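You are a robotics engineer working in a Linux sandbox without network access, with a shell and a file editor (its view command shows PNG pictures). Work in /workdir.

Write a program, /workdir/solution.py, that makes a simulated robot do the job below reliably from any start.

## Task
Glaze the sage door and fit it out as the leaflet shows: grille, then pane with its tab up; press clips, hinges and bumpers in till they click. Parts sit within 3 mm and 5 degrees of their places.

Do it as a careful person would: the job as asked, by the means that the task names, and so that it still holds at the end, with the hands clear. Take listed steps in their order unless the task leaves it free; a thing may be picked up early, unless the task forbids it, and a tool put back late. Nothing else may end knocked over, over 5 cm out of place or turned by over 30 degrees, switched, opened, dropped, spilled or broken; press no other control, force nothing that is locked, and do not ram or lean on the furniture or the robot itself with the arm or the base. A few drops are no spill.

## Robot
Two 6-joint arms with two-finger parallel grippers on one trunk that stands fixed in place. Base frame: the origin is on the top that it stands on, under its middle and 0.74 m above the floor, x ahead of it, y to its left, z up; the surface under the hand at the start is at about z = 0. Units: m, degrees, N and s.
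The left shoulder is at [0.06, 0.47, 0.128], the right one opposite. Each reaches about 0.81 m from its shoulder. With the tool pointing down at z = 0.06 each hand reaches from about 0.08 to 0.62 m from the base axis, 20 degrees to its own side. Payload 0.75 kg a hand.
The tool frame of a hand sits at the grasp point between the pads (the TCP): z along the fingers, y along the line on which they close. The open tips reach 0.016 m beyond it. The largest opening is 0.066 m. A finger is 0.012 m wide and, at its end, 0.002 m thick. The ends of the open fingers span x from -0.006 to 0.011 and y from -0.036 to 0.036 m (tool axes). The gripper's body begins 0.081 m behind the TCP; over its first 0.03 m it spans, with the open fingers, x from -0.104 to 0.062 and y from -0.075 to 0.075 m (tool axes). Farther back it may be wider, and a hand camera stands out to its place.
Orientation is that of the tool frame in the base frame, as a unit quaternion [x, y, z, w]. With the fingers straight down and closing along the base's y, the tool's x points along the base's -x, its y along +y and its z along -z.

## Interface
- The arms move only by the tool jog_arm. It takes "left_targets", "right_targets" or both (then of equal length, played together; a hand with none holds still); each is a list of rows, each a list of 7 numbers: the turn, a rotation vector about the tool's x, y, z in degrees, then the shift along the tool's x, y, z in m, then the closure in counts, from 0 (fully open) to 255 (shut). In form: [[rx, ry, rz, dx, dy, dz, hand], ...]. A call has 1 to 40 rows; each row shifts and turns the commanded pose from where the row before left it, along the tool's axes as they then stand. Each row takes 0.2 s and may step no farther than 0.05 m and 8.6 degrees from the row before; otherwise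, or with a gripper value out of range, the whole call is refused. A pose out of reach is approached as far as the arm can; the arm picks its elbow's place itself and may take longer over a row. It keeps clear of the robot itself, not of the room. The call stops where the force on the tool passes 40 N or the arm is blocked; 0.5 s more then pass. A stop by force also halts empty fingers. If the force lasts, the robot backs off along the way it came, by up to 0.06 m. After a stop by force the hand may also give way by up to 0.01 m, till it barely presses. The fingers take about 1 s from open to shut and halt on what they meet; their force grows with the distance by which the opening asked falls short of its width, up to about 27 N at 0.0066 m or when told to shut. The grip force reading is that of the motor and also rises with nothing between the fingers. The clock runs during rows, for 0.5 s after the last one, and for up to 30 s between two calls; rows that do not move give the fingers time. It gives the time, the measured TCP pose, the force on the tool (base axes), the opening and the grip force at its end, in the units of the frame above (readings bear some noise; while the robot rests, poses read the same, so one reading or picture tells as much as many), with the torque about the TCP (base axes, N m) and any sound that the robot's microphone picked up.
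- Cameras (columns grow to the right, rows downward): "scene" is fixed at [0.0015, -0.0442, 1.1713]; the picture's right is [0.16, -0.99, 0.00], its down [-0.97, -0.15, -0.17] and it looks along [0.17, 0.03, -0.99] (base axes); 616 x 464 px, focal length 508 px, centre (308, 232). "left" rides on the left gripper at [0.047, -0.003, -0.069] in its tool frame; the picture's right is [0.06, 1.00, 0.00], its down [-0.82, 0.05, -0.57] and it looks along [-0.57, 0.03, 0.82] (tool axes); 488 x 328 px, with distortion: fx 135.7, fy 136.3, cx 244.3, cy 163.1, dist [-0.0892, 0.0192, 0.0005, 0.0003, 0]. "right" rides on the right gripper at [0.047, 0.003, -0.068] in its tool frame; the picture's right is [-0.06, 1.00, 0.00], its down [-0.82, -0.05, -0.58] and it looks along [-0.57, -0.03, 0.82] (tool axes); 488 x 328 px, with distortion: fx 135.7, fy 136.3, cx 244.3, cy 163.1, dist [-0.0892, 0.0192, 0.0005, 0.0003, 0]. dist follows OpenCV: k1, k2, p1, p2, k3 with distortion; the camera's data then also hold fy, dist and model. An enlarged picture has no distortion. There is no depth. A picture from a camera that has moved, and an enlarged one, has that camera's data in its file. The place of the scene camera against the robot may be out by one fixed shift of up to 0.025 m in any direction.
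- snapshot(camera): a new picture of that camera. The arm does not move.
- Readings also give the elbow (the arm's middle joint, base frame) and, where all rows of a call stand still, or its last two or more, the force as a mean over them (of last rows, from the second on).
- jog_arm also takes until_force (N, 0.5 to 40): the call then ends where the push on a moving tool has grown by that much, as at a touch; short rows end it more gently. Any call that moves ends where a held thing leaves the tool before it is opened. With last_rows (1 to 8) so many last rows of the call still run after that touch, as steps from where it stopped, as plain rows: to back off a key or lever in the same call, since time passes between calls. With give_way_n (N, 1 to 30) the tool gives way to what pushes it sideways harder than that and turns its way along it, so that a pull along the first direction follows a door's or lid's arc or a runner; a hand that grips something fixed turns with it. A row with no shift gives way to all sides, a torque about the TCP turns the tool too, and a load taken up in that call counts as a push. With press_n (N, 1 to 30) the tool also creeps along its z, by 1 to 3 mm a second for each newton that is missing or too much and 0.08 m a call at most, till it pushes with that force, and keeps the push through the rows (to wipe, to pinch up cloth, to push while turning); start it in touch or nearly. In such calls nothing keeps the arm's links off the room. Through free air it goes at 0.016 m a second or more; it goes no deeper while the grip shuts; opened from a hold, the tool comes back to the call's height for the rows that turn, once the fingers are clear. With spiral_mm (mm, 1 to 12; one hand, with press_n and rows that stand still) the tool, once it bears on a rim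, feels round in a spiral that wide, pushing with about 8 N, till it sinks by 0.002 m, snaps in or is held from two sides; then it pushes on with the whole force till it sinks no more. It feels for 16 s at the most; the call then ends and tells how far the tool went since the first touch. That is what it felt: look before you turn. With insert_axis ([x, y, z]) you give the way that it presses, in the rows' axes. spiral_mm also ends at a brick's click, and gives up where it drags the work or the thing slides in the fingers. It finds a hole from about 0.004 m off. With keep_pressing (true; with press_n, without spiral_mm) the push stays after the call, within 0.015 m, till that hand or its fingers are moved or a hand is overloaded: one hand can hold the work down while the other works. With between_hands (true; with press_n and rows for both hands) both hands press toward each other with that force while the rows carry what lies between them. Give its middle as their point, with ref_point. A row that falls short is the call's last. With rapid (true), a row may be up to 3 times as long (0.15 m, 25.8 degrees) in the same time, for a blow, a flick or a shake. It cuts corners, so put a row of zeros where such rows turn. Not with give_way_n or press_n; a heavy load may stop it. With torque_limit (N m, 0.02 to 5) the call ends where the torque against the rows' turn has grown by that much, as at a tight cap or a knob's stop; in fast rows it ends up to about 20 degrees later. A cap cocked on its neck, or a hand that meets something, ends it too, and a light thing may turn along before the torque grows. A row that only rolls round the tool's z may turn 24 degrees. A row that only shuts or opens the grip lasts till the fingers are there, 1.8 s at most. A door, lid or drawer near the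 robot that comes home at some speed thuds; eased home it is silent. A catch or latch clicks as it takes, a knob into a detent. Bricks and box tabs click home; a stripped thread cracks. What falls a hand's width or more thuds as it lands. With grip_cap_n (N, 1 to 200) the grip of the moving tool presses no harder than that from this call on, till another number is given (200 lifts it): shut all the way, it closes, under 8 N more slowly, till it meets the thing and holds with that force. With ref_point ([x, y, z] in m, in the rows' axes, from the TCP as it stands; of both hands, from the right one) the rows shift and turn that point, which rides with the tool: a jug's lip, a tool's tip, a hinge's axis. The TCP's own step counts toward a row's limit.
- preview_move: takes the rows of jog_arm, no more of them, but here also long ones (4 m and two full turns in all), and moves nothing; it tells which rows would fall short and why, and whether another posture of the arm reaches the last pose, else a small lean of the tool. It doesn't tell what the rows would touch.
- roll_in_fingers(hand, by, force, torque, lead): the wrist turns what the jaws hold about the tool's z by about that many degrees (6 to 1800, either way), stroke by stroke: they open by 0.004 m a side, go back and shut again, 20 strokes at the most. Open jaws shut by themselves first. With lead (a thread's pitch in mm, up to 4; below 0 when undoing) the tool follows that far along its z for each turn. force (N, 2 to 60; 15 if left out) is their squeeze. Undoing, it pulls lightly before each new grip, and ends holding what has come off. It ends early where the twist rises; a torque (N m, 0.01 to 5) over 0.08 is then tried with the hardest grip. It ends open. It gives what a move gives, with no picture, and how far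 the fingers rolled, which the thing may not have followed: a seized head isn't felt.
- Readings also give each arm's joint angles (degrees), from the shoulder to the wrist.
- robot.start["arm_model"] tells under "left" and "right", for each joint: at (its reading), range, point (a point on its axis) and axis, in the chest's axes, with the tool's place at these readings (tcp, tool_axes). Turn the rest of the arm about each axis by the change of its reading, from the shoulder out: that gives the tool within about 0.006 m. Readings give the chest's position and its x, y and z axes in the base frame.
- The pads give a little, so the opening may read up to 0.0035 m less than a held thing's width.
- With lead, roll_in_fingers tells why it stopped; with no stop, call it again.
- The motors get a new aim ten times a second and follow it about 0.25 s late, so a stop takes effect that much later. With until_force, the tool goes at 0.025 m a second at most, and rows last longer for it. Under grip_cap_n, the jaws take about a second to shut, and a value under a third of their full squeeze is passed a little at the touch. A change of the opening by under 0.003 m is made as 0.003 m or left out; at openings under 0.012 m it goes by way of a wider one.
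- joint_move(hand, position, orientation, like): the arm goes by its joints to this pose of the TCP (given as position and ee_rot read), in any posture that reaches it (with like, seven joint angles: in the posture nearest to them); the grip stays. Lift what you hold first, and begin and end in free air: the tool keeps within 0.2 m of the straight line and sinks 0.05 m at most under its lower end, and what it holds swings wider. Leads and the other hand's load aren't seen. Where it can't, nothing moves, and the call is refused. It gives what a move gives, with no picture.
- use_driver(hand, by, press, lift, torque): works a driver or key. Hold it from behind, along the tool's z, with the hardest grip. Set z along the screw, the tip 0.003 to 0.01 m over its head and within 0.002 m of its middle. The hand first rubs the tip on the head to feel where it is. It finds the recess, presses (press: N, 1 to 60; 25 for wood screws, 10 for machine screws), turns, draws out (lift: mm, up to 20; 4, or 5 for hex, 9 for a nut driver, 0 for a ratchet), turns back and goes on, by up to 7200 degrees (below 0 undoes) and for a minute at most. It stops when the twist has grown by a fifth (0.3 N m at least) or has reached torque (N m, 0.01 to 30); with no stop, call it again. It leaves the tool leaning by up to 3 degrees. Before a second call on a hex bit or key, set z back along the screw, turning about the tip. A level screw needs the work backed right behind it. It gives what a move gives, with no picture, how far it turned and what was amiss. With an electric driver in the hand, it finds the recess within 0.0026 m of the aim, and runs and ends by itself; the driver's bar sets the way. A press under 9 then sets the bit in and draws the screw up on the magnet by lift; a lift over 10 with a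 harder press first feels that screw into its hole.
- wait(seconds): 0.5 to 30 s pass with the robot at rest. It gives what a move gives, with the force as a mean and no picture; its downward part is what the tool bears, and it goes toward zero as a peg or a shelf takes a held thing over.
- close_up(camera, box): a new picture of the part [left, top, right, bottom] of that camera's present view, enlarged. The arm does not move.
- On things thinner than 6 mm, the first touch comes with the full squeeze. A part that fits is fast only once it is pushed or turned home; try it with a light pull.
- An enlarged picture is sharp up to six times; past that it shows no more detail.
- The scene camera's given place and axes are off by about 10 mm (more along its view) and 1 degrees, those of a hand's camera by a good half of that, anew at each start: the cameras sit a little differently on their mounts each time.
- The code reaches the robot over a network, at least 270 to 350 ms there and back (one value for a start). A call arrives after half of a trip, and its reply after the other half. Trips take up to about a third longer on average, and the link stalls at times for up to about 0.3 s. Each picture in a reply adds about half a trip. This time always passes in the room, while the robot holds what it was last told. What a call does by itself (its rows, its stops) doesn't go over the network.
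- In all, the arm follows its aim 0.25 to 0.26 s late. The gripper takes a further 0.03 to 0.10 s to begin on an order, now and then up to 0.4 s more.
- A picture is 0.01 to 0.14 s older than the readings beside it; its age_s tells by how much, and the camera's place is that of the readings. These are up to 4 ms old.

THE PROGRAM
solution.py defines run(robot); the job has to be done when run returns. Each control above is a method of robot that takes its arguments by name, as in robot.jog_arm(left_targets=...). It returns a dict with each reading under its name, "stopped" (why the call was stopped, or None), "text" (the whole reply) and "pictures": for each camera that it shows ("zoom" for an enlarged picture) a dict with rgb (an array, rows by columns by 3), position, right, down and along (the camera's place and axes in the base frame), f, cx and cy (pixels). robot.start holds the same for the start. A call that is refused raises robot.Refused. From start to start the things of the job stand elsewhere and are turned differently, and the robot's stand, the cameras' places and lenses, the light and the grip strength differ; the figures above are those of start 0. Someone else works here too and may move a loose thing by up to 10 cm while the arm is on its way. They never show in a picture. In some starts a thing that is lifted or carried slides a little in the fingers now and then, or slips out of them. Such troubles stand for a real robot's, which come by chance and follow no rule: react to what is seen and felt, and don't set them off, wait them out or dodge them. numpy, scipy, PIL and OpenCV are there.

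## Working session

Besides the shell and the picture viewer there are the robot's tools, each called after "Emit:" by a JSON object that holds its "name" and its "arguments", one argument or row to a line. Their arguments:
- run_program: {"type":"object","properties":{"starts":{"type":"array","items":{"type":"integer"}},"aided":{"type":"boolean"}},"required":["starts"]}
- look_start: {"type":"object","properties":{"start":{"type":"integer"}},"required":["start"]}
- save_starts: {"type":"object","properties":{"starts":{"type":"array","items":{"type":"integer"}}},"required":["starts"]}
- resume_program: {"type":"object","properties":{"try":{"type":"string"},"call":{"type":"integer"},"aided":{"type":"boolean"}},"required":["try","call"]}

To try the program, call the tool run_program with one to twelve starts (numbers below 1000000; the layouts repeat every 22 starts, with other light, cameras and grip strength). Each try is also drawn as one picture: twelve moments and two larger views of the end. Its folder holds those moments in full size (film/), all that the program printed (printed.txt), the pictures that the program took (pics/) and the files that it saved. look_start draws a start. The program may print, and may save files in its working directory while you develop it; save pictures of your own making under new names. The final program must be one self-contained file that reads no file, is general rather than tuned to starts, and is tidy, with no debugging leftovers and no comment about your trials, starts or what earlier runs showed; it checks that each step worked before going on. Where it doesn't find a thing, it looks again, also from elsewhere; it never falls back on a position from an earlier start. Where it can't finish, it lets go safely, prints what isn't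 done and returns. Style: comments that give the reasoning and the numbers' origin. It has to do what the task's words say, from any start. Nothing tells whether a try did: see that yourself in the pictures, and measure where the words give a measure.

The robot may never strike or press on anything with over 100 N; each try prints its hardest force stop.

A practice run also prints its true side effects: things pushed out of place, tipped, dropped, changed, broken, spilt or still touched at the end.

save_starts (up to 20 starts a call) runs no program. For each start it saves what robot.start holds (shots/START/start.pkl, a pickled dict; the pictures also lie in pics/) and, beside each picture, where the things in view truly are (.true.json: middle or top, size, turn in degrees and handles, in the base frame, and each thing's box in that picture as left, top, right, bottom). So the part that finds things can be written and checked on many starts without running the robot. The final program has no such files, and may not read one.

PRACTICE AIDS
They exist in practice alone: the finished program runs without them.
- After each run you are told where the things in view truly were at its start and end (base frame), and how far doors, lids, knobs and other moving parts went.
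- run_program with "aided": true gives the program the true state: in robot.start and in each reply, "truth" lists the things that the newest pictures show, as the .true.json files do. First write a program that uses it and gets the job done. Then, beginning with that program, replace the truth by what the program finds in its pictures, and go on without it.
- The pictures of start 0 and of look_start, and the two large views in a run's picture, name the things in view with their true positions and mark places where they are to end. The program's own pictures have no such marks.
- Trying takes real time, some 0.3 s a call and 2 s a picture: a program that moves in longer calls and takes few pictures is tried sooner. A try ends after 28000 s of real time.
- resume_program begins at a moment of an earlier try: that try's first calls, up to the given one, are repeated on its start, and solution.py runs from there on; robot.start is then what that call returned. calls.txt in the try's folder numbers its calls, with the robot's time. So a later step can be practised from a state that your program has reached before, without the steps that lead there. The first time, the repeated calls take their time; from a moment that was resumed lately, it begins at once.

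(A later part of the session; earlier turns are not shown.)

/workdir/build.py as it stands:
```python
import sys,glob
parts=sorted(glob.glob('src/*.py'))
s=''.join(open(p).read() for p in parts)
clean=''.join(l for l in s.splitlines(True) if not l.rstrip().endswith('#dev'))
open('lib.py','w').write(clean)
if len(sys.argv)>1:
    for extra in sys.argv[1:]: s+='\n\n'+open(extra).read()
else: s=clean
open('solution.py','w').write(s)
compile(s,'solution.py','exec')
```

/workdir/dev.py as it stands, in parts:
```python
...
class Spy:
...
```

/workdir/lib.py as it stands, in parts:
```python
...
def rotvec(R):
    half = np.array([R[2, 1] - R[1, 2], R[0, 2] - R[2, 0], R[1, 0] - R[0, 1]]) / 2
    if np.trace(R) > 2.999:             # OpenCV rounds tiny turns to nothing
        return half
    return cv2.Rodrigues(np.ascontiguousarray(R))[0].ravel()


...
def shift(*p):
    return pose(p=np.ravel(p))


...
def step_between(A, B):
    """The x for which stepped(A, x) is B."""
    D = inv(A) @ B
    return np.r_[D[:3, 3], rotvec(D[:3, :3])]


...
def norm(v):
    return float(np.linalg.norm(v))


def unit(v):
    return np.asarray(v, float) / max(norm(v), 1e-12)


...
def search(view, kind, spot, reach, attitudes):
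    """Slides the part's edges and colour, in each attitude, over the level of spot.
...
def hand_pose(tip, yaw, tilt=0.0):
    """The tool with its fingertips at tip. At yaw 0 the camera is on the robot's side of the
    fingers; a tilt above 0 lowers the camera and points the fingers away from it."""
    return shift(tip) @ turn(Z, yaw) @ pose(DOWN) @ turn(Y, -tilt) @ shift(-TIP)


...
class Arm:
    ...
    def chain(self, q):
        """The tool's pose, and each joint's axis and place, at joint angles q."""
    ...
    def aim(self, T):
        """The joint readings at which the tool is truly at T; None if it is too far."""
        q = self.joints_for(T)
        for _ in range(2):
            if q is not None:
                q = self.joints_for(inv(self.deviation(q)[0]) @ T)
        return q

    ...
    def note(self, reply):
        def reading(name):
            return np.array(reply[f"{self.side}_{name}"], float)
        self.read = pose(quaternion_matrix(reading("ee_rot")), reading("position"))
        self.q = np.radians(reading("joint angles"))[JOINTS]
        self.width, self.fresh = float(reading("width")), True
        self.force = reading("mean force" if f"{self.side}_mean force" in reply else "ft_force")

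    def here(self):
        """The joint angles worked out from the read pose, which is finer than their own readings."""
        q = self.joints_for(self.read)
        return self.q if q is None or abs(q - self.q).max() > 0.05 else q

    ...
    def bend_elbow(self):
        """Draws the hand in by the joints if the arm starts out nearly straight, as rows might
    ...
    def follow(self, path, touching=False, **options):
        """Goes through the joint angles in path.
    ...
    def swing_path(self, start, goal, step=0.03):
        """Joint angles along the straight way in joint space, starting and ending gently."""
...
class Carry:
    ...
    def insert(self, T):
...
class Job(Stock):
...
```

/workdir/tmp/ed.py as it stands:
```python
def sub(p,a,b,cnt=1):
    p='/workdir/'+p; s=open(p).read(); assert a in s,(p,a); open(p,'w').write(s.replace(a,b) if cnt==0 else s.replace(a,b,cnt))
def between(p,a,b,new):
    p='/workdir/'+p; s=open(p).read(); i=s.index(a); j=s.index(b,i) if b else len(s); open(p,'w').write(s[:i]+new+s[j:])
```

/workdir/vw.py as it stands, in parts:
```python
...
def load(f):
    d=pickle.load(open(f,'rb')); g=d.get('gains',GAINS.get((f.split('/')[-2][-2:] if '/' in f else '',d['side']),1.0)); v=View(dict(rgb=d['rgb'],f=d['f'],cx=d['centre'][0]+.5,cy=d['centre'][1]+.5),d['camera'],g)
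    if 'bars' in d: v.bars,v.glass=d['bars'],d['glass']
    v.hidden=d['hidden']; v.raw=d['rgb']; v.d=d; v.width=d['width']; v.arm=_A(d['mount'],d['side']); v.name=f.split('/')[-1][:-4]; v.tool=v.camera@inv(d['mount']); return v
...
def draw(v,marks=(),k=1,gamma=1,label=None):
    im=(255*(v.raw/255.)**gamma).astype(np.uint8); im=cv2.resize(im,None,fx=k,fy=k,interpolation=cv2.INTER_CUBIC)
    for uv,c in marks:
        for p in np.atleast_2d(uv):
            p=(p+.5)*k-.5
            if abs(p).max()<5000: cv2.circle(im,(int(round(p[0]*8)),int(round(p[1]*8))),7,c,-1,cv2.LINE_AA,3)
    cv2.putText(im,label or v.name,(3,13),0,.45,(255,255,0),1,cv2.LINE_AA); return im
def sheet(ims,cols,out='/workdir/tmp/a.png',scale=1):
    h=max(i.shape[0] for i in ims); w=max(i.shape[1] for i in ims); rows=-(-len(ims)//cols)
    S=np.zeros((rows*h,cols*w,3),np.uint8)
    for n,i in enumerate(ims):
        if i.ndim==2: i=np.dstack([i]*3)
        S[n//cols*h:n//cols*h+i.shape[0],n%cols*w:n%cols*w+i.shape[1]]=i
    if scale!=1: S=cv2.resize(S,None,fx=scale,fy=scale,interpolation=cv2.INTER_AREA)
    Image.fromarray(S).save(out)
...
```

```bash
cd /workdir && head -c 5000 runs/035_start78/mycalls.txt | cut -c1-900; echo; head -12 runs/035_start78/log.txt; ls shots | head -50 | tr '\n' ' '; ls tmp | tr '\n' ' '
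```

```text
1 joint_move {'hand': 'left', 'position': [0.27180600693284185, 0.0407737035910618, 0.2278], 'orientation': [0.003, 1.0, 0.018, -0.009], 'like': [63.741982938257784, 27.995590016845725, 0.0, 49.99200435737978, 0.05274989532174262, 104.33427799622623, 63.3611045595836]} t=1.7 p=[0.2784, -0.3766, 0.3502] F=[-0.5, 0.7, -1.4] w=0.066 g=0.0 stop=None {}
2 jog_arm {'left_targets': 22} t=7.4 p=[0.3955, 0.0812, 0.2416] F=[-3.6, 4.2, -6.1] w=0.066 g=0.0 stop=stopped in row 22 (left hand): the arm was blocked; the commanded pose is now the measured one {"left joints allow a turn about the tool's z of": [0.0, 0.0], 'stops so far': 1, 'stopped in row 22 (left hand)': 'the arm was blocked; the commanded pose is now the measured one', 'text': ["left joints allow a turn about the tool's z of: [0.0, 0.0]", 'stops so far: 1', 'stopped in row 22 (left hand): the arm was blocked; the commanded pose is now the measured one']}
3 jog_arm {'left_targets': 19} t=8.5 p=[0.3956, 0.081, 0.2415] F=[0.2, -1.2, -0.5] w=0.066 g=0.1 stop=None {'left hand out of reach, approached as far as the arm can': 'row 1 (row 1: joint 3, 5 at its end (1 is at the shoulder); short by 0.017 m and 0.0 degrees)', "left joints allow a turn about the tool's z of": [0.0, 0.0], 'stops so far': 1}
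4 jog_arm {'left_targets': 19} t=9.6 p=[0.3955, 0.0811, 0.2419] F=[0.2, -1.3, -2.3] w=0.066 g=0.0 stop=None {'left hand out of reach, approached as far as the arm can': 'row 1 (row 1: joint 3, 5 at its end (1 is at the shoulder); short by 0.016 m and 0.0 degrees)', "left joints allow a turn about the tool's z of": [0.0, 0.0], 'stops so far': 1}
5 jog_arm {'left_targets': 19} t=14.2 p=[0.3414, 0.4713, 0.238] F=[2.9, -0.4, 2.7] w=0.066 g=0.1 stop=None {"left joints allow a turn about the tool's z of": [170.0, -170.0], 'stops so far': 1}
6 jog_arm {'left_targets': 1} t=15.6 p=[0.3414, 0.4714, 0.238] F=[0.1, 0.2, -0.7] w=0.034 g=0.0 stop=None {'left_mean force': [0.35, -0.16, -0.18], 'right_mean force': [-0.36, -0.18, -0.39], "left joints allow a turn about the tool's z of": [170.0, -170.0], 'stops so far': 1}
7 close_up {'camera': 'left', 'box': [199, 110, 289, 170]} 
8 jog_arm {'left_targets': 1} t=17.6 p=[0.3414, 0.4715, 0.2382] F=[-0.1, -0.3, -0.4] w=0.0119 g=0.0 stop=None {'left_mean force': [0.03, 0.1, -0.41], 'right_mean force': [0.09, -0.16, -0.04], "left joints allow a turn about the tool's z of": [170.0, -170.0], 'stops so far': 1}
9 close_up {'camera': 'left', 'box': [203, 112, 285, 167]} 
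10 jog_arm {'left_targets': 1} t=19.8 p=[0.3415, 0.4713, 0.2382] F=[2.3, 0.3, 2.0] w=0.066 g=0.2 stop=None {'left_mean force': [1.46, 0.13, 1.23], 'right_mean force': [-0.13, -0.17, -0.33], "left joints allow a turn about the tool's z of": [170.0, -170.0], 'stops so far': 1}
11 close_up {'camera': 'left', 'box': [174, 100, 314, 194]} 
12 jog_arm {'right_targets': 9} t=23.0 p=[0.3431, -0.4699, 0.2337] F=[0.7, -0.2, -0.7] w=0.066 g=0.0 stop=None {"right joints allow a turn about the tool's z of": [170.0, -170.0], 'stops so far': 1}
13 jog_arm {'right_targets': 1} t=24.4 p=[0.343, -0.4697, 0.2338] F=[0.9, 0.0, -0.2] w=0.034 g=0.0 stop=None {'left_mean force': [0.46, -0.03, -0.07], 'right_mean force': [0.69, 0.26, -0.65], "right joints allow a turn about the tool's z of": [170.0, -170.0], 'stops so far': 1}
14 close_up {'camera': 'right', 'box': [199, 110, 289, 170]} 
15 jog_arm {'right_targets': 1} t=26.4 p=[0.343, -0.4696, 0.2339] F=[1.2, -0.4, 1.2] w=0.0119 g=0.2 stop=None {'left_mean force': [0.22, -0.02, -0.15], 'right_mean force': [1.0, 0.28, -0.1], "right joints allow a turn about the tool's z of": [170.0, -170.0], 'stops so far': 1}
16 close_up {'camera': 'right', 'box': [203, 112, 285, 167]} 
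17 jog_arm {'right_targets': 1} t=28.8 p=[0.3428, -0.4709, 0.2341] F=[1.9, 0.9, 0.4] w=0.0657 g=0.1 stop=None {'left_mean force': [0.32, -0.06, -0.06], 'right_mean force': [1.43, -0.24, 0.75], "right joints allow a turn about the tool's z of": [170.0, -170.0], 'stops so far': 1}
18 close_up {'camera': 'right', 'box': [174, 100, 314, 194]} 
19 jog_arm {'left_targets': 18} t=33.8 p=[0.3196, 0.0676, 0.2601] F=[2.3, -3.2, 2.4] w=0.066 g=0.1 stop=None {"left joints allow a turn about the tool's z of": [200.0, -140.0], 'stops so far': 1}
20 close_up {'camera': 'left', 'box': [64, 0, 424, 242]} 
21 jog_arm {'left_targets': 5} t=36.2 p=[0.3059, 0.0334, 0.2124] F=[3.3, -4.4, 2.3] w=0.066 g=0.0 stop=None {"left joints allow a turn about the tool's z of": [210.0, -130.0], 'stops so far': 1}
22 close_up {'camera': 'left', 'box': [94, 0, 394, 200]} 
23 jog_arm {'left_targets': 8} t=39.2 p=[0.2762, 0.0528, 0.1821] F=[-0.6, 1.0, -1.9] w=0.066 g=0.1 stop=None {"left joints allow a turn about the tool's z of": [180.0, -160.0], 'stops so far': 1}
24 close_up {'camera': 'left', 'box': [94, 0, 394, 200]} 
25 jog_arm {'left_targets': 10} t=42.6 p=[0.2998, 0.0654, 0.164] F=[0.6, 0.4, -0.9] w=0.066 g=0.0 stop=None {"left joints allow a turn about the tool's z of": [140.0, -210.0], 'stops so far': 1}
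26 

TROUBLE 2 the left arm stopped on its way (the arm was blocked)
TROUBLE 3 the left arm stopped on its way (it fell short)
TROUBLE 4 the left arm stopped on its way (it fell short)
door left 22 share 0.998 466 mm [-2.35  1.43  1.09] deg [-2.1  -0.05  0.08]
door left 24 share 0.994 475 mm [ 0.02  0.89 -0.06] deg [ 0.17 -0.13 -0.05]
door left 26 share 0.990 387 mm [0.   0.54 0.29] deg [-0.06  0.12  0.05]
door left 28 share 1.000 330 mm [-0.44 -0.41 -0.54] deg [-0.   -0.07 -0.01]
door left 30 share 0.993 271 mm [-0.12  0.07  0.04] deg [-0.06 -0.06  0.03]
door left 32 share 0.984 427 mm [ 0.26  0.81 -0.07] deg [ 0.1  -0.07  0.08]
door left 34 share 1.000 239 mm [0.05 0.31 0.25] deg [-0.08  0.09  0.  ]
door left 36 share 0.950 534 mm [ 0.34  0.26 -0.3 ] deg [ 0.05 -0.06  0.07]
door left 38 share 0.997 395 mm [ 0.2   0.1  -0.58] deg [-0.    0.06  0.02]
0 1 10 11 12 13 14 15 16 17 18 19 2 20 21 3 4 5 6 7 78 8 9 007_start12.pkl 007_start14.pkl 007_start9.pkl a.png alltruth.py b.png bumper.png c.png calfit.py cams.py clip.png dims.py dims2.py doorgeo.py drops.py ds.py e1.py e2.py ed.py errmodel.py expr_.py fing.py fing2.py fing3.py fp_bumper.png fp_clip.png fp_grille.png fp_hinge.png gains.pkl hinge.png hingeA.npy jig.png keep.py lag.py lag2.py lay.py m0.png m1.png m2.png m3.png mkgains.py o1 o1.txt o2 o2.txt p1.txt p2.txt pl.sh plan.txt pos.py sol_032.py src_032 stack.py t_cal2.py t_cal3.py t_cal4.py t_cal5.py t_col.py t_depth.py t_f.py t_foot.py t_hh.py t_id.py t_ih.py t_ih2.py t_pane.py t_patch.py t_plan.py t_sage.py t_stats.py t_sv.py t_tilt.py t_wb.py t_wb2.py t_wb3.py t_why.py test_cal.py tr.py truth.txt vis0.py w1.txt w2.txt 
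```

```bash
cd /workdir && head -20 runs/035_start78/calls.txt | cut -c1-600; cat tmp/drops.py; cat tmp/tr.py; cat vw.py; cat show.py
```

```text
1 1.7 s joint_move
2 7.4 s jog_arm
3 8.5 s jog_arm
4 9.6 s jog_arm
5 14.2 s jog_arm
6 15.6 s jog_arm
7 16.0 s close_up
8 17.6 s jog_arm
9 18.0 s close_up
10 19.8 s jog_arm
11 20.1 s close_up
12 23.0 s jog_arm
13 24.4 s jog_arm
14 24.8 s close_up
15 26.4 s jog_arm
16 26.8 s close_up
17 28.8 s jog_arm
18 29.1 s close_up
19 33.8 s jog_arm
20 34.1 s close_up
import glob,re,pickle,sys
import numpy as np
names=dict(clip='glazing clip',bumper='stem bumper',hinge='press-in hinge',grille='glazing grille',pane='acrylic pane')
for d in sorted(glob.glob(sys.argv[1])):
    kind=None; L=open(d+'/log.txt').read().splitlines(); V=sorted(glob.glob(d+'/v*.pkl'),key=lambda f:int(re.search(r'/v(\d+)',f).group(1)))
    for i,l in enumerate(L):
        if l.startswith('LEG'): kind=l.split()[1]
        if l.startswith('DROPPED') and kind in sys.argv[2:]:
            n=int(l.split()[1]); p=np.array(eval(l[l.index('['):l.index(']')+1]))
            nxt=next((int(x.split()[3]) for x in L[i:] if x.startswith('LEG')),None)
            for f in V:
                if int(re.search(r'/v(\d+)',f).group(1))>n:
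                    t=[x for x in pickle.load(open(f,'rb'))['truth'] if x['name']==names[kind] and np.hypot(*(np.array(x['centre'])-p)[:2])<.12]
                    if t:
                        t=min(t,key=lambda x:np.hypot(*(np.array(x['centre'])-p)[:2]))
                        print(d[-3:],n,kind,'from',(p*1e3).round().astype(int),'->',t['centre'],'yaw',t['yaw'],'tilt',t.get('tilt'),t.get('foot_top_z'),'found after',nxt and nxt-n,f.split('/')[-1]); break
import sys,pickle,glob
for f in sorted(sum([glob.glob(p) for p in sys.argv[2:]],[])):
    d=pickle.load(open(f,'rb')); t=d['truth']
    things = t if isinstance(t,list) else t.get('things',t)
    print(f.split('/')[-1], [ {k:v for k,v in x.items() if k not in ('box','size','handles')} for x in things if sys.argv[1] in str(x.get('name',''))])
import pickle,glob,sys; sys.path[:0]=['/workdir']
from lib import *
from PIL import Image,ImageDraw
np.set_printoptions(precision=2,suppress=True,linewidth=200)
import os
GAINS=pickle.load(open('/workdir/tmp/gains.pkl','rb')) if os.path.exists('/workdir/tmp/gains.pkl') else {}
class _A:
    def __init__(s,m,side): s.m=m; s.side=side
    def mount(s): return s.m
def load(f):
    d=pickle.load(open(f,'rb')); g=d.get('gains',GAINS.get((f.split('/')[-2][-2:] if '/' in f else '',d['side']),1.0)); v=View(dict(rgb=d['rgb'],f=d['f'],cx=d['centre'][0]+.5,cy=d['centre'][1]+.5),d['camera'],g)
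    if 'bars' in d: v.bars,v.glass=d['bars'],d['glass']
    v.hidden=d['hidden']; v.raw=d['rgb']; v.d=d; v.width=d['width']; v.arm=_A(d['mount'],d['side']); v.name=f.split('/')[-1][:-4]; v.tool=v.camera@inv(d['mount']); return v
def loads(pat): return [load(f) for f in sorted(glob.glob(pat))]
def draw(v,marks=(),k=1,gamma=1,label=None):
    im=(255*(v.raw/255.)**gamma).astype(np.uint8); im=cv2.resize(im,None,fx=k,fy=k,interpolation=cv2.INTER_CUBIC)
    for uv,c in marks:
        for p in np.atleast_2d(uv):
            p=(p+.5)*k-.5
            if abs(p).max()<5000: cv2.circle(im,(int(round(p[0]*8)),int(round(p[1]*8))),7,c,-1,cv2.LINE_AA,3)
    cv2.putText(im,label or v.name,(3,13),0,.45,(255,255,0),1,cv2.LINE_AA); return im
def sheet(ims,cols,out='/workdir/tmp/a.png',scale=1):
    h=max(i.shape[0] for i in ims); w=max(i.shape[1] for i in ims); rows=-(-len(ims)//cols)
    S=np.zeros((rows*h,cols*w,3),np.uint8)
    for n,i in enumerate(ims):
        if i.ndim==2: i=np.dstack([i]*3)
        S[n//cols*h:n//cols*h+i.shape[0],n%cols*w:n%cols*w+i.shape[1]]=i
    if scale!=1: S=cv2.resize(S,None,fx=scale,fy=scale,interpolation=cv2.INTER_AREA)
    Image.fromarray(S).save(out)
if __name__=='__main__':
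    sheet([draw(v,gamma=float(sys.argv[4]) if len(sys.argv)>4 else 1) for v in loads(sys.argv[1])],int(sys.argv[2]),scale=float(sys.argv[3]) if len(sys.argv)>3 else 1)
def rect(v,T,xr,yr,k=4,gamma=1,grid=10):
    """plane z=0 of pose T; x to the right, y down; k px per mm"""
    x,y=np.meshgrid(np.arange(xr[0],xr[1],1/k),np.arange(yr[0],yr[1],1/k)); uv=v.pixels(np.dstack([x,y,0*x])/1000,T).astype(np.float32)
    im=cv2.remap((255*(v.raw/255.)**gamma).astype(np.uint8),uv[...,0],uv[...,1],cv2.INTER_CUBIC); o=im.copy()
    for a in range(-(-xr[0]//grid)*grid,xr[1],grid): cv2.line(o,(int((a-xr[0])*k),0),(int((a-xr[0])*k),9999),(255,0,0) if a==0 else (0,255,255),1); cv2.putText(im,str(a),(int((a-xr[0])*k)+1,10),0,.3,(255,255,0)); cv2.putText(o,str(a),(int((a-xr[0])*k)+1,10),0,.3,(255,255,0))
    for a in range(-(-yr[0]//grid)*grid,yr[1],grid): cv2.line(o,(0,int((a-yr[0])*k)),(9999,int((a-yr[0])*k)),(255,0,0) if a==0 else (0,255,255),1); cv2.putText(im,str(a),(0,int((a-yr[0])*k)),0,.3,(255,255,0)); cv2.putText(o,str(a),(0,int((a-yr[0])*k)),0,.3,(255,255,0))
    return cv2.addWeighted(im,.7,o,.3,0)
def tri(pairs):
    A=np.zeros((3,3)); b=np.zeros(3); rays=[]
    for v,p in pairs:
        d=unit(v.camera[:3,:3]@np.r_[(np.array(p)-v.centre)/v.f,1]); M=np.eye(3)-np.outer(d,d); A+=M; b+=M@v.camera[:3,3]
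    P=np.linalg.solve(A,b); return P,[round(norm(v.pixels(P)-p),1) for v,p in pairs]
import sys
from vw import *
import lib
SH=dict(grille=GRILLE,pane=PANE,clip=CLIP,bumper=BUMPER,hinge=HINGE)
def overlay(v,k=1):
    m=[]; sh=[s for n,s in SH.items() if n in v.name]
    T=v.d.get('T')
    if T is not None:
        e=DOOR_FACE if (v.name.endswith('5') or 'door' in v.name or not sh) else sh[0].edges(apply(inv(T),v.camera[:3,3]))
        uv=v.pixels(e[:,:3],T); m=[(uv[v.shows(uv)],(255,0,0))]
    return draw(v,m,k)
if __name__=='__main__':
    V=[v for p in sys.argv[3:] for v in loads(p)]
    sheet([overlay(v) for v in V],int(sys.argv[1]),scale=float(sys.argv[2]))
```

```bash
cd /workdir && cat > exp_bend.py <<'EOF'
def run(robot):
    robot = Spy(robot); job = Job(robot); arm = job.left
    def show(tag): print(tag, np.degrees(arm.q).round(1), (arm.read[:3,3]*1e3).round(1))
    show('start')
    arm.bend_elbow(); show('bent')
    print([l for l in robot.last['text'].splitlines() if not l.startswith('right')])
    _jog = robot.r.jog_arm
    goal = arm.aim(hand_pose((0.34, arm.shoulder[1], 0.22), 0))
    path = arm.swing_path(arm.here(), goal)
    print(np.degrees(np.array(path))[::4].round(1))
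    for q in path[:6]:
        print(arm.follow([q])); show('row')
EOF
python3 build.py dev.py exp_bend.py; python3 - <<'EOF'
import pickle,numpy as np
s=pickle.load(open('/workdir/shots/78/start.pkl','rb'))
print({k:v for k,v in s.items() if k.startswith('left')}); print(s['arm_model']['left']['range'])
EOF
```

```text
{'left_position': [0.2895, 0.0049, 0.2278], 'left_ee_rot': [0.003, 1.0, 0.018, -0.009], 'left_ft_force': [-0.4, -0.7, 0.1], 'left_moment': [0.12, 0.04, 0.03], 'left_width': 0.066, 'left_grasp_force': 0.2, 'left_joint angles': [63.8, 49.3, 0.0, 11.0, 0.0, 122.1, 63.4], 'left_elbow': [0.1778, 0.2309, 0.2791]}
[[-175.0, 175.0], [-104.0, 70.0], [0.0, 0.0], [2.0, 178.0], [-175.0, 175.0], [-105.0, 126.0], [-175.0, 175.0]]
```

Emit:
{"name": "run_program", "arguments": {
  "starts": [78]
}}

```text
start 78: the program ran to its end; ended at 10 s after 7 calls; force stops 0; side effects: none; picture: runs/036_start78/film.png
truly, at the start (base frame, m): glazing grille middle [0.327, 0.308, 0.025], turned -1.0 degrees; acrylic pane middle [0.331, 0.484, 0.036], turned -1.0 degrees; glazing clip middle [0.361, -0.283, 0.018], turned 2.0 degrees; glazing clip middle [0.273, -0.24, 0.009], turned 54.0 degrees; glazing clip middle [0.221, -0.272, 0.018], turned 174.0 degrees; glazing clip middle [0.11, -0.211, 0.009], turned -5.0 degrees; press-in hinge middle [0.465, -0.287, 0.02], turned -107.0 degrees; press-in hinge middle [0.4, -0.506, 0.017], turned -170.0 degrees; stem bumper middle [0.224, -0.397, 0.015], turned 149.0 degrees; stem bumper middle [0.289, -0.451, 0.015], turned -65.0 degrees; sage door middle [0.285, -0.005, 0.04], turned -90.0 degrees; leaflet middle [0.574, 0.084, 0.133], turned -86.0 degrees; fittings board middle [0.331,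 -0.365, 0.014], turned -99.0 degrees; glazing rest middle [0.329, 0.396, 0.011], turned -91.0 degrees
truly, at the end (base frame, m): glazing grille middle [0.327, 0.308, 0.025], turned -1.0 degrees; acrylic pane middle [0.331, 0.484, 0.036], turned -1.0 degrees; glazing clip middle [0.361, -0.283, 0.018], turned 2.0 degrees; glazing clip middle [0.273, -0.24, 0.009], turned 54.0 degrees; glazing clip middle [0.221, -0.272, 0.018], turned 174.0 degrees; glazing clip middle [0.11, -0.211, 0.009], turned -5.0 degrees; press-in hinge middle [0.465, -0.287, 0.02], turned -107.0 degrees; press-in hinge middle [0.4, -0.506, 0.017], turned -170.0 degrees; stem bumper middle [0.224, -0.397, 0.015], turned 149.0 degrees; stem bumper middle [0.289, -0.451, 0.015], turned -65.0 degrees; sage door middle [0.285, -0.005, 0.04], turned -90.0 degrees; leaflet middle [0.574, 0.084, 0.133], turned -86.0 degrees; fittings board middle [0.331, -0.365, 0.014], turned -99.0 degrees; glazing rest middle [0.329, 0.396, 0.011], turned -91.0 degrees
start [ 63.8  49.3  11.    0.  122.1  63.4] [289.5   4.9 227.8]
bent [ 63.8  52.    4.    0.  125.6  63.4] [288.    7.  233.8]
['time: 1.7', 'left_position: [0.288, 0.007, 0.2338]', 'left_ee_rot: [0.003, 1.0, 0.012, -0.006]', 'left_ft_force: [0.9, -0.5, 1.7]', 'left_moment: [-0.07, -0.04, 0.0]', 'left_width: 0.066', 'left_grasp_force: 0.1', 'left_joint angles: [63.8, 52.0, 0.0, 4.0, 0.0, 125.6, 63.4]', 'left_elbow: [0.1809, 0.2249, 0.266]', 'chest position: [-0.0, 0.0002, 0.128]', 'chest axes: [[1.0, 0.0, 0.0], [0.0, 1.0, 0.0], [0.0, 0.0, 1.0]]']
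[[ 62.3  50.4   6.4   0.  124.8  61.9]
 [ 49.8  37.4  26.    0.  117.9  49.4]
 [ 36.8  23.9  46.4   0.  110.7  36.5]
 [ 23.2   9.8  67.6   0.  103.2  23. ]
 [  9.   -4.9  89.8   0.   95.4   8.9]]
None
row [ 63.8  52.    4.    0.  125.6  63.4] [288.    7.  233.5]
None
row [ 57.4  52.8   1.9  -0.3 126.7  57. ] [338.6  36.9 235.9]
None
row [ 57.4  52.7   1.9  -0.3 126.7  57. ] [338.6  36.9 236.3]
the arm was blocked
row [ 56.8  53.1   2.9  -0.3 126.3  56.3] [343.4  38.3 229. ]
it fell short
row [ 56.8  53.    3.3  -0.3 126.2  56.3] [343.3  38.1 227.9]
it fell short
row [ 56.8  53.    3.3  -0.3 126.2  56.3] [343.2  38.2 228.1]
```

```bash
cd /workdir && head -8 runs/033_start78/mycalls.txt | cut -c1-500; python3 - <<'EOF'
import glob,pickle,re
import numpy as np
out=[]
for d in sorted(glob.glob('/workdir/runs/0[23]*')):
    fs=sorted(glob.glob(d+'/state*.pkl'))
    if not fs: continue
    try: S=pickle.load(open(fs[0],'rb'))
    except Exception as e: continue
    s=S['start']; out.append((d.split('start')[-1],s['left_joint angles'][3],s['right_joint angles'][3]))
out=sorted(set(out),key=lambda x:x[1]); print(len(out)); print([(a,b) for a,b,c in out]); print(sorted(c for a,b,c in out)[:5])
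EOF
```

```text
1 jog_arm {'left_targets': 23} t=3.1 p=[0.3119, 0.2156, 0.3143] F=[5.5, -2.8, 2.2] w=0.066 g=0.1 stop=None {'left hand out of reach, approached as far as the arm can': 'row 12 (row 12: joint 5 at its end (1 is at the shoulder); short by 0.03 m and 2.0 degrees)', "left joints allow a turn about the tool's z of": [220.0, -120.0]}
2 jog_arm {'left_targets': 1} t=4.5 p=[0.3118, 0.2158, 0.3143] F=[2.8, -2.0, 0.8] w=0.034 g=0.0 stop=None {'left_mean force': [3.95, -2.64, 1.1], 'right_mean force': [-0.17, -0.07, -0.69], "left joints allow a turn about the tool's z of": [220.0, -120.0]}
3 close_up {'camera': 'left', 'box': [199, 110, 289, 170]} 
4 jog_arm {'left_targets': 1} t=6.6 p=[0.3115, 0.216, 0.3147] F=[5.6, -3.4, 2.0] w=0.0119 g=0.2 stop=None {'left_mean force': [4.96, -2.8, 1.92], 'right_mean force': [-0.08, -0.18, 0.0], "left joints allow a turn about the tool's z of": [220.0, -120.0]}
5 close_up {'camera': 'left', 'box': [203, 112, 285, 167]} 
6 jog_arm {'left_targets': 1} t=9.0 p=[0.3113, 0.2162, 0.3148] F=[3.9, -1.4, 2.0] w=0.066 g=0.0 stop=None {'left_mean force': [4.47, -2.31, 1.9], 'right_mean force': [-0.39, -0.46, -0.4], "left joints allow a turn about the tool's z of": [220.0, -120.0]}
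7 close_up {'camera': 'left', 'box': [174, 100, 314, 194]} 
8 jog_arm {'right_targets': 9} t=12.2 p=[0.3434, -0.4684, 0.2345] F=[-0.5, 0.6, -1.0] w=0.066 g=0.0 stop=None {"right joints allow a turn about the tool's z of": [170.0, -170.0]}
59
[('110', 9.2), ('78', 11.0), ('72', 13.4), ('23', 14.2), ('73', 15.3), ('119', 20.5), ('66', 20.8), ('80', 21.0), ('50', 22.3), ('69', 25.1), ('88', 27.6), ('85', 27.6), ('36', 30.2), ('111', 31.1), ('25', 31.7), ('29', 32.0), ('22', 33.5), ('113', 33.6), ('75', 34.6), ('112', 36.0), ('115', 36.1), ('24', 36.2), ('79', 36.5), ('68', 37.6), ('47', 39.0), ('41', 39.2), ('58', 39.5), ('35', 39.6), ('43', 40.4), ('71', 48.5), ('27', 49.2), ('37', 50.8), ('33', 52.8), ('81', 53.3), ('83', 56.0), ('82', 57.5), ('26', 59.2), ('77', 60.8), ('87', 61.2), ('114', 63.2), ('39', 65.4), ('70', 65.7), ('38', 72.5), ('40', 74.1), ('92', 74.2), ('84', 75.7), ('76', 76.3), ('31', 78.5), ('74', 79.8), ('42', 83.5), ('67', 90.9), ('30', 91.0), ('117', 92.4), ('116', 92.7), ('52', 99.2), ('86', 99.2), ('32', 99.2), ('34', 99.2), ('118', 99.2)]
[32.8, 53.1, 55.2, 56.6, 58.2]
```

```bash
cd /workdir && head -5 runs/035_start110/mycalls.txt | cut -c1-420; head -3 runs/035_start110/log.txt; head -3 runs/035_start119/mycalls.txt | cut -c1-420; cat > exp_bend.py <<'EOF'
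def run(robot):
    robot = Spy(robot); job = Job(robot); arm = job.left
    def show(tag): print(tag, np.degrees(arm.q).round(1), (arm.read[:3,3]*1e3).round(1))
    def rows(T):
        x = step_between(arm.command, T); return [[*np.degrees(x[3:]).tolist(), *x[:3].tolist(), 0]]
    show('start')
    inward = unit((arm.shoulder - arm.read[:3, 3]) * [1, 1, 0])
    for d in (-0.01, 0.003, 0.01, 0.045, 0.12):
        r = robot.preview_move(left_targets=rows(shift(d * inward) @ arm.read))
        print(d, r['text'][:260].replace('\n', ' | '))
    T = arm.chain(arm.aim(hand_pose((0.34, arm.shoulder[1], 0.22), 0)))[0]
    v = rotvec(T[:3,:3]); quat = [*(unit(v) * np.sin(norm(v) / 2)), np.cos(norm(v) / 2)]
    try:
        r = robot.joint_move(hand='left', position=T[:3, 3].tolist(), orientation=[float(x) for x in quat])
        arm.note(r); show('joint_move'); print(r['stopped'], r['time'])
    except robot.Refused as e: print('refused', e)
EOF
python3 build.py dev.py exp_bend.py
```

```text
1 joint_move {'hand': 'left', 'position': [0.27029171431409105, 0.04376665049968052, 0.2421], 'orientation': [0.002, 1.0, 0.006, -0.003], 'like': [63.71192541033589, 26.424644889782158, 0.0, 49.760485954803194, 0.04557003375266882, 104.59528482177349, 63.44808568531041]} t=1.7 p=[0.2899, -0.3009, 0.3469] F=[0.3, 0.5, 0.9] w=0.0659 g=0.1 stop=None {}
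2 jog_arm {'left_targets': 19} t=6.3 p=[0.3417, 0.4729, 0.2325] F=[1.7, 0.1, 1.3] w=0.0659 g=0.1 stop=None {"left joints allow a turn about the tool's z of": [170.0, -170.0]}
3 jog_arm {'left_targets': 1} t=7.7 p=[0.3417, 0.473, 0.2325] F=[0.7, 0.0, 0.3] w=0.0338 g=0.0 stop=None {'left_mean force': [1.24, 0.13, 0.01], 'right_mean force': [0.44, 0.27, 0.69], "left joints allow a turn about the tool's z of": [170.0, -170.0]}
4 close_up {'camera': 'left', 'box': [199, 110, 289, 170]} 
5 jog_arm {'left_targets': 1} t=9.4 p=[0.3417, 0.4732, 0.2325] F=[0.4, 0.7, -0.1] w=0.0119 g=0.0 stop=None {'left_mean force': [0.84, 0.1, 0.3], 'right_mean force': [0.78, 0.51, 0.92], "left joints allow a turn about the tool's z of": [170.0, -170.0]}
door left 19 share 0.998 470 mm [ 0.68 -0.89 -0.4 ] deg [0.13 0.67 0.16]
door left 21 share 0.993 438 mm [ 0.29 -0.15  0.18] deg [ 0.07 -0.    0.  ]
door left 23 share 0.962 375 mm [ 0.42 -0.23  0.06] deg [-0.02  0.2   0.04]
1 joint_move {'hand': 'left', 'position': [0.27038640145238196, 0.0469144622573661, 0.2423], 'orientation': [0.003, 1.0, 0.008, -0.003], 'like': [63.59818783406194, 25.84573180993177, 0.0, 50.64864141221073, -0.06609587350420454, 104.50198563878449, 63.18351838769268]} t=1.5 p=[0.3195, -0.2694, 0.2693] F=[0.6, 0.5, 0.1] w=0.0661 g=0.0 stop=None {}
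2 jog_arm {'left_targets': 19} t=6.2 p=[0.3449, 0.473, 0.2343] F=[1.9, -0.3, 1.4] w=0.0661 g=0.0 stop=None {"left joints allow a turn about the tool's z of": [170.0, -170.0]}
3 jog_arm {'left_targets': 1} t=7.6 p=[0.3452, 0.4727, 0.234] F=[4.0, -0.5, 1.9] w=0.034 g=0.0 stop=None {'left_mean force': [3.14, -0.14, 1.46], 'right_mean force': [0.37, 0.16, 0.29], "left joints allow a turn about the tool's z of": [170.0, -170.0]}
```

Emit:
{"name": "run_program", "arguments": {
  "starts": [78,110]
}}

```text
start 78: the program ran to its end; ended at 5 s after 6 calls; force stops 0; side effects: none; picture: runs/037_start78/film.png
truly, at the start (base frame, m): glazing grille middle [0.327, 0.308, 0.025], turned -1.0 degrees; acrylic pane middle [0.331, 0.484, 0.036], turned -1.0 degrees; glazing clip middle [0.361, -0.283, 0.018], turned 2.0 degrees; glazing clip middle [0.273, -0.24, 0.009], turned 54.0 degrees; glazing clip middle [0.221, -0.272, 0.018], turned 174.0 degrees; glazing clip middle [0.11, -0.211, 0.009], turned -5.0 degrees; press-in hinge middle [0.465, -0.287, 0.02], turned -107.0 degrees; press-in hinge middle [0.4, -0.506, 0.017], turned -170.0 degrees; stem bumper middle [0.224, -0.397, 0.015], turned 149.0 degrees; stem bumper middle [0.289, -0.451, 0.015], turned -65.0 degrees; sage door middle [0.285, -0.005, 0.04], turned -90.0 degrees; leaflet middle [0.574, 0.084, 0.133], turned -86.0 degrees; fittings board middle [0.331, -0.365, 0.014], turned -99.0 degrees; glazing rest middle [0.329, 0.396, 0.011], turned -91.0 degrees
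truly, at the end (base frame, m): glazing grille middle [0.327, 0.308, 0.025], turned -1.0 degrees; acrylic pane middle [0.331, 0.484, 0.036], turned -1.0 degrees; glazing clip middle [0.361, -0.283, 0.018], turned 2.0 degrees; glazing clip middle [0.273, -0.24, 0.009], turned 54.0 degrees; glazing clip middle [0.221, -0.272, 0.018], turned 174.0 degrees; glazing clip middle [0.11, -0.211, 0.009], turned -5.0 degrees; press-in hinge middle [0.465, -0.287, 0.02], turned -107.0 degrees; press-in hinge middle [0.4, -0.506, 0.017], turned -170.0 degrees; stem bumper middle [0.224, -0.397, 0.015], turned 149.0 degrees; stem bumper middle [0.289, -0.451, 0.015], turned -65.0 degrees; glazing rest middle [0.329, 0.396, 0.011], turned -91.0 degrees; fittings board middle [0.331, -0.365, 0.014], turned -99.0 degrees
start [ 63.8  49.3  11.    0.  122.1  63.4] [289.5   4.9 227.8]
-0.01 left hand would fall short: row 1 (row 1: the arm is stretched; short by 0.01 m and 0.0 degrees; no clear posture reaches the last pose from here; it does with the tool turned by [-30.0, 0.0, 0.0] degrees about the base axes)
0.003 every row is in reach
0.01 every row is in reach
0.045 every row is in reach
0.12 every row is in reach
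joint_move [ 2.000e-01 -1.310e+01  1.037e+02  0.000e+00  9.080e+01  1.000e-01] [345.  469.1 230.7]
None 4.4

start 110: the program ran to its end; ended at 4 s after 6 calls; force stops 0; side effects: none; picture: runs/037_start110/film.png
truly, at the start (base frame, m): glazing grille middle [0.427, 0.325, 0.025], turned -13.0 degrees; acrylic pane middle [0.468, 0.496, 0.036], turned -13.0 degrees; glazing clip middle [0.406, -0.212, 0.009], turned -149.0 degrees; glazing clip middle [0.358, -0.326, 0.018], turned 125.0 degrees; glazing clip middle [0.144, -0.337, 0.009], turned -29.0 degrees; glazing clip middle [0.276, -0.511, 0.009], turned -132.0 degrees; press-in hinge middle [0.118, -0.236, 0.014], turned -55.0 degrees; press-in hinge middle [0.293, -0.413, 0.023], turned -46.0 degrees; stem bumper middle [0.178, -0.077, 0.006], turned 175.0 degrees; stem bumper middle [0.254, -0.235, 0.015], turned 174.0 degrees; sage door middle [0.335, -0.005, 0.04], turned -90.0 degrees; fittings board middle [0.321, -0.334, 0.014], turned -90.0 degrees; leaflet middle [0.635, -0.132, 0.133], turned -83.0 degrees
truly, at the end (base frame, m): glazing grille middle [0.427, 0.325, 0.025], turned -13.0 degrees; acrylic pane middle [0.468, 0.496, 0.036], turned -13.0 degrees; glazing clip middle [0.406, -0.212, 0.009], turned -149.0 degrees; glazing clip middle [0.358, -0.326, 0.018], turned 125.0 degrees; glazing clip middle [0.144, -0.337, 0.009], turned -29.0 degrees; glazing clip middle [0.276, -0.511, 0.009], turned -132.0 degrees; press-in hinge middle [0.118, -0.236, 0.014], turned -55.0 degrees; press-in hinge middle [0.293, -0.413, 0.023], turned -46.0 degrees; stem bumper middle [0.178, -0.077, 0.006], turned 175.0 degrees; stem bumper middle [0.254, -0.235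, 0.015], turned 174.0 degrees; glazing rest middle [0.448, 0.41, 0.011], turned -103.0 degrees; fittings board middle [0.321, -0.334, 0.014], turned -90.0 degrees; sage door middle [0.335, -0.005, 0.04], turned -90.0 degrees
start [ 63.7  48.6   9.2   0.  123.   63.4] [288.    7.9 242.1]
-0.01 left hand would fall short: row 1 (row 1: the arm is stretched; short by 0.01 m and 0.0 degrees; no clear posture reaches the last pose from here; it does with the tool turned by [-30.0, 0.0, 0.0] degrees about the base axes)
0.003 every row is in reach
0.01 every row is in reach
0.045 every row is in reach
0.12 every row is in reach
joint_move [  0.3 -13.1 103.8   0.   90.6   0.2] [345.1 468.8 230.4]
None 4.2
```

```bash
cd /workdir && cat tmp/ed.py; python3 - <<'EOF'
import sys; sys.path.insert(0,'tmp')
from ed import *
between('src/e_arm.py','    def bend_elbow(self):','    def follow(self','''    def unbend(self, position):
        """Goes by the joints to this place, fingers down. From a nearly straight arm, rows may
        bend the elbow the wrong way."""
        self.note(self.robot.joint_move(hand=self.side, position=list(position), orientation=[0, 1, 0, 0]))
        self.command, self.doubt = self.read, 9.0

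''')
EOF
sed -n '/def unbend/,/def follow/p' src/e_arm.py; python3 tmp/drops.py 'runs/035*' hinge
```

```text
def sub(p,a,b,cnt=1):
    p='/workdir/'+p; s=open(p).read(); assert a in s,(p,a); open(p,'w').write(s.replace(a,b) if cnt==0 else s.replace(a,b,cnt))
def between(p,a,b,new):
    p='/workdir/'+p; s=open(p).read(); i=s.index(a); j=s.index(b,i) if b else len(s); open(p,'w').write(s[:i]+new+s[j:])
    def unbend(self, position):
        """Goes by the joints to this place, fingers down. From a nearly straight arm, rows may
        bend the elbow the wrong way."""
        self.note(self.robot.joint_move(hand=self.side, position=list(position), orientation=[0, 1, 0, 0]))
        self.command, self.doubt = self.read, 9.0

    def follow(self, path, touching=False, **options):
110 390 hinge from [ 335 -284  120] -> [0.358, -0.318, 0.023] yaw -95.0 tilt 21 [-0.009, 0.054] found after 8 v394_scan.pkl
111 486 hinge from [296  -1 101] -> [0.307, 0.022, 0.063] yaw -47.0 tilt 21 [0.031, 0.094] found after 8 v490_scan.pkl
111 508 hinge from [354  64 144] -> [0.308, 0.027, 0.063] yaw -47.0 tilt 21 [0.031, 0.094] found after 8 v512_scan.pkl
111 529 hinge from [314  31 147] -> [0.309, 0.028, 0.063] yaw -46.0 tilt 21 [0.031, 0.094] found after 8 v533_scan.pkl
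111 550 hinge from [380  92 146] -> [0.361, 0.068, 0.063] yaw -55.0 tilt 21 [0.031, 0.094] found after 8 v554_scan.pkl
112 437 hinge from [318  34 150] -> [0.286, 0.103, 0.067] yaw 85.0 tilt 179 [0.049, 0.086] found after None v442_scan.pkl
113 441 hinge from [ 352 -166  134] -> [0.244, -0.213, 0.023] yaw 170.0 tilt 21 [-0.009, 0.054] found after 10 v445_scan.pkl
113 464 hinge from [ 258 -177  120] -> [0.245, -0.143, 0.016] yaw -172.0 tilt 11 [-0.01, 0.041] found after 8 v468_scan.pkl
113 488 hinge from [408  53 107] -> [0.392, -0.016, 0.063] yaw -153.0 tilt 20 [0.032, 0.094] found after 8 v492_scan.pkl
113 531 hinge from [284  -7 113] -> [0.27, -0.01, 0.063] yaw -18.0 tilt 22 [0.031, 0.096] found after 8 v535_scan.pkl
114 482 hinge from [321  76 114] -> [0.33, 0.069, 0.063] yaw -171.0 tilt 21 [0.031, 0.094] found after 9 v487_scan.pkl
114 504 hinge from [409 244 111] -> [0.459, 0.232, 0.017] yaw -36.0 tilt 35 [-0.027, 0.06] found after 10 v508_scan.pkl
114 528 hinge from [259  33 120] -> [0.28, 0.023, 0.064] yaw -49.0 tilt 22 [0.031, 0.096] found after None v533_scan.pkl
115 600 hinge from [ 465 -164  156] -> [0.425, -0.151, 0.02] yaw -92.0 tilt 30 [-0.017, 0.058] found after 7 v603_scan.pkl
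115 620 hinge from [300   6 117] -> [0.369, -0.047, 0.067] yaw -65.0 tilt 62 [0.02, 0.114] found after None v624_scan.pkl
116 434 hinge from [299  45 151] -> [0.331, 0.087, 0.063] yaw 117.0 tilt 21 [0.031, 0.095] found after 9 v439_scan.pkl
116 456 hinge from [383  92 117] -> [0.361, 0.067, 0.063] yaw 156.0 tilt 21 [0.031, 0.094] found after 8 v460_scan.pkl
116 477 hinge from [407  88 118] -> [0.399, 0.057, 0.063] yaw -168.0 tilt 19 [0.031, 0.096] found after 8 v481_scan.pkl
116 498 hinge from [420  80 111] -> [0.406, 0.054, 0.063] yaw -161.0 tilt 20 [0.03, 0.097] found after 8 v502_scan.pkl
117 554 hinge from [250 -25 113] -> [0.172, -0.099, 0.019] yaw 61.0 tilt 138 [-0.016, 0.054] found after None v558_scan.pkl
118 421 hinge from [487 -66 119] -> [0.531, -0.168, 0.014] yaw -160.0 tilt 21 [-0.018, 0.045] found after 8 v425_scan.pkl
118 454 hinge from [ 522 -148  126] -> [0.524, -0.184, 0.014] yaw -161.0 tilt 21 [-0.018, 0.045] found after 8 v458_scan.pkl
118 475 hinge from [454  -3 112] -> [0.497, -0.032, 0.024] yaw -99.0 tilt 40 [-0.024, 0.072] found after None v479_scan.pkl
t78 433 hinge from [ 456 -218  124] -> [0.467, -0.317, 0.02] yaw -146.0 tilt 31 [-0.016, 0.057] found after 10 v437_scan.pkl
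t78 456 hinge from [320  61 106] -> [0.334, 0.057, 0.063] yaw -6.0 tilt 21 [0.031, 0.094] found after 9 v461_scan.pkl
t78 478 hinge from [396  83 114] -> [0.408, 0.094, 0.043] yaw -90.0 tilt 51 [-0.001, 0.088] found after None v482_scan.pkl
t79 468 hinge from [300 -54 116] -> [0.345, -0.104, 0.064] yaw -39.0 tilt 21 [0.03, 0.097] found after 8 v472_scan.pkl
t79 490 hinge from [291 -38 115] -> [0.335, -0.082, 0.064] yaw -45.0 tilt 22 [0.031, 0.096] found after None v494_scan.pkl
```

```bash
cd /workdir && python3 - <<'EOF'
import sys; sys.path.insert(0,'tmp')
from ed import *
sub('src/g_cell.py','''            arm.bend_elbow()
''','''            if np.degrees(arm.q[2]) < 20:
                arm.unbend((0.34, float(arm.shoulder[1]), 0.23))
''')
EOF
python3 build.py; cat > tmp/t_h1.py <<'EOF'
import sys; sys.path.insert(0,'/workdir')
from vw import *
import re
cases={'112':442,'117':558,'115':624,'118':479,'78':482,'79':494,'114':533}
ims=[]
for s,n in cases.items():
    fs=[f for f in sorted(glob.glob(f'runs/035_start{s}/v*_scan.pkl'),key=lambda f:int(re.search(r'/v(\d+)',f).group(1))) if int(re.search(r'/v(\d+)',f).group(1))>=n]
    v=load(fs[0]); H=[t for t in v.d['truth'] if t['name']=='press-in hinge']
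    print(s,len(fs),H)
    ims.append(draw(v,label=s))
sheet(ims,3)
EOF
python3 tmp/t_h1.py | cut -c1-700
```

```text
112 59 [{'name': 'press-in hinge', 'centre': [0.286, 0.103, 0.067], 'size': [0.066, 0.085, 0.035], 'yaw': 85.0, 'tilt': 179, 'foot_top_z': [0.049, 0.086]}, {'name': 'press-in hinge', 'centre': [0.254, -0.408, 0.023], 'size': [0.066, 0.085, 0.035], 'yaw': -3.0, 'tilt': 21, 'foot_top_z': [-0.009, 0.054]}]
117 54 [{'name': 'press-in hinge', 'centre': [0.172, -0.099, 0.019], 'size': [0.066, 0.085, 0.035], 'yaw': 61.0, 'tilt': 138, 'foot_top_z': [-0.016, 0.054]}, {'name': 'press-in hinge', 'centre': [0.441, -0.279, 0.023], 'size': [0.066, 0.085, 0.035], 'yaw': 102.0, 'tilt': 8, 'foot_top_z': [-0.001, 0.047]}]
115 34 [{'name': 'press-in hinge', 'centre': [0.369, -0.047, 0.067], 'size': [0.066, 0.085, 0.035], 'yaw': -65.0, 'tilt': 62, 'foot_top_z': [0.02, 0.114]}, {'name': 'press-in hinge', 'centre': [0.258, -0.384, 0.016], 'size': [0.066, 0.085, 0.035], 'yaw': -86.0, 'tilt': 29, 'foot_top_z': [-0.025, 0.057]}]
118 66 [{'name': 'press-in hinge', 'centre': [0.033, -0.291, 0.014], 'size': [0.066, 0.085, 0.035], 'yaw': 54.0, 'tilt': 21, 'foot_top_z': [-0.018, 0.045]}, {'name': 'press-in hinge', 'centre': [0.497, -0.032, 0.024], 'size': [0.066, 0.085, 0.035], 'yaw': -99.0, 'tilt': 40, 'foot_top_z': [-0.024, 0.072]}]
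78 63 [{'name': 'press-in hinge', 'centre': [0.408, 0.094, 0.043], 'size': [0.066, 0.085, 0.035], 'yaw': -90.0, 'tilt': 51, 'foot_top_z': [-0.001, 0.088]}, {'name': 'press-in hinge', 'centre': [0.4, -0.507, 0.017], 'size': [0.066, 0.085, 0.035], 'yaw': -170.0, 'tilt': 25, 'foot_top_z': [-0.021, 0.055]}]
79 78 [{'name': 'press-in hinge', 'centre': [0.423, -0.252, 0.027], 'size': [0.066, 0.085, 0.035], 'yaw': 61.0, 'tilt': 0, 'foot_top_z': [0.009, 0.044]}, {'name': 'press-in hinge', 'centre': [0.335, -0.082, 0.064], 'size': [0.066, 0.085, 0.035], 'yaw': -45.0, 'tilt': 22, 'foot_top_z': [0.031, 0.096]}]
114 59 [{'name': 'press-in hinge', 'centre': [0.28, 0.023, 0.064], 'size': [0.066, 0.085, 0.035], 'yaw': -49.0, 'tilt': 22, 'foot_top_z': [0.031, 0.096]}, {'name': 'press-in hinge', 'centre': [0.459, 0.232, 0.017], 'size': [0.066, 0.085, 0.035], 'yaw': -36.0, 'tilt': 35, 'foot_top_z': [-0.027, 0.06]}]
```

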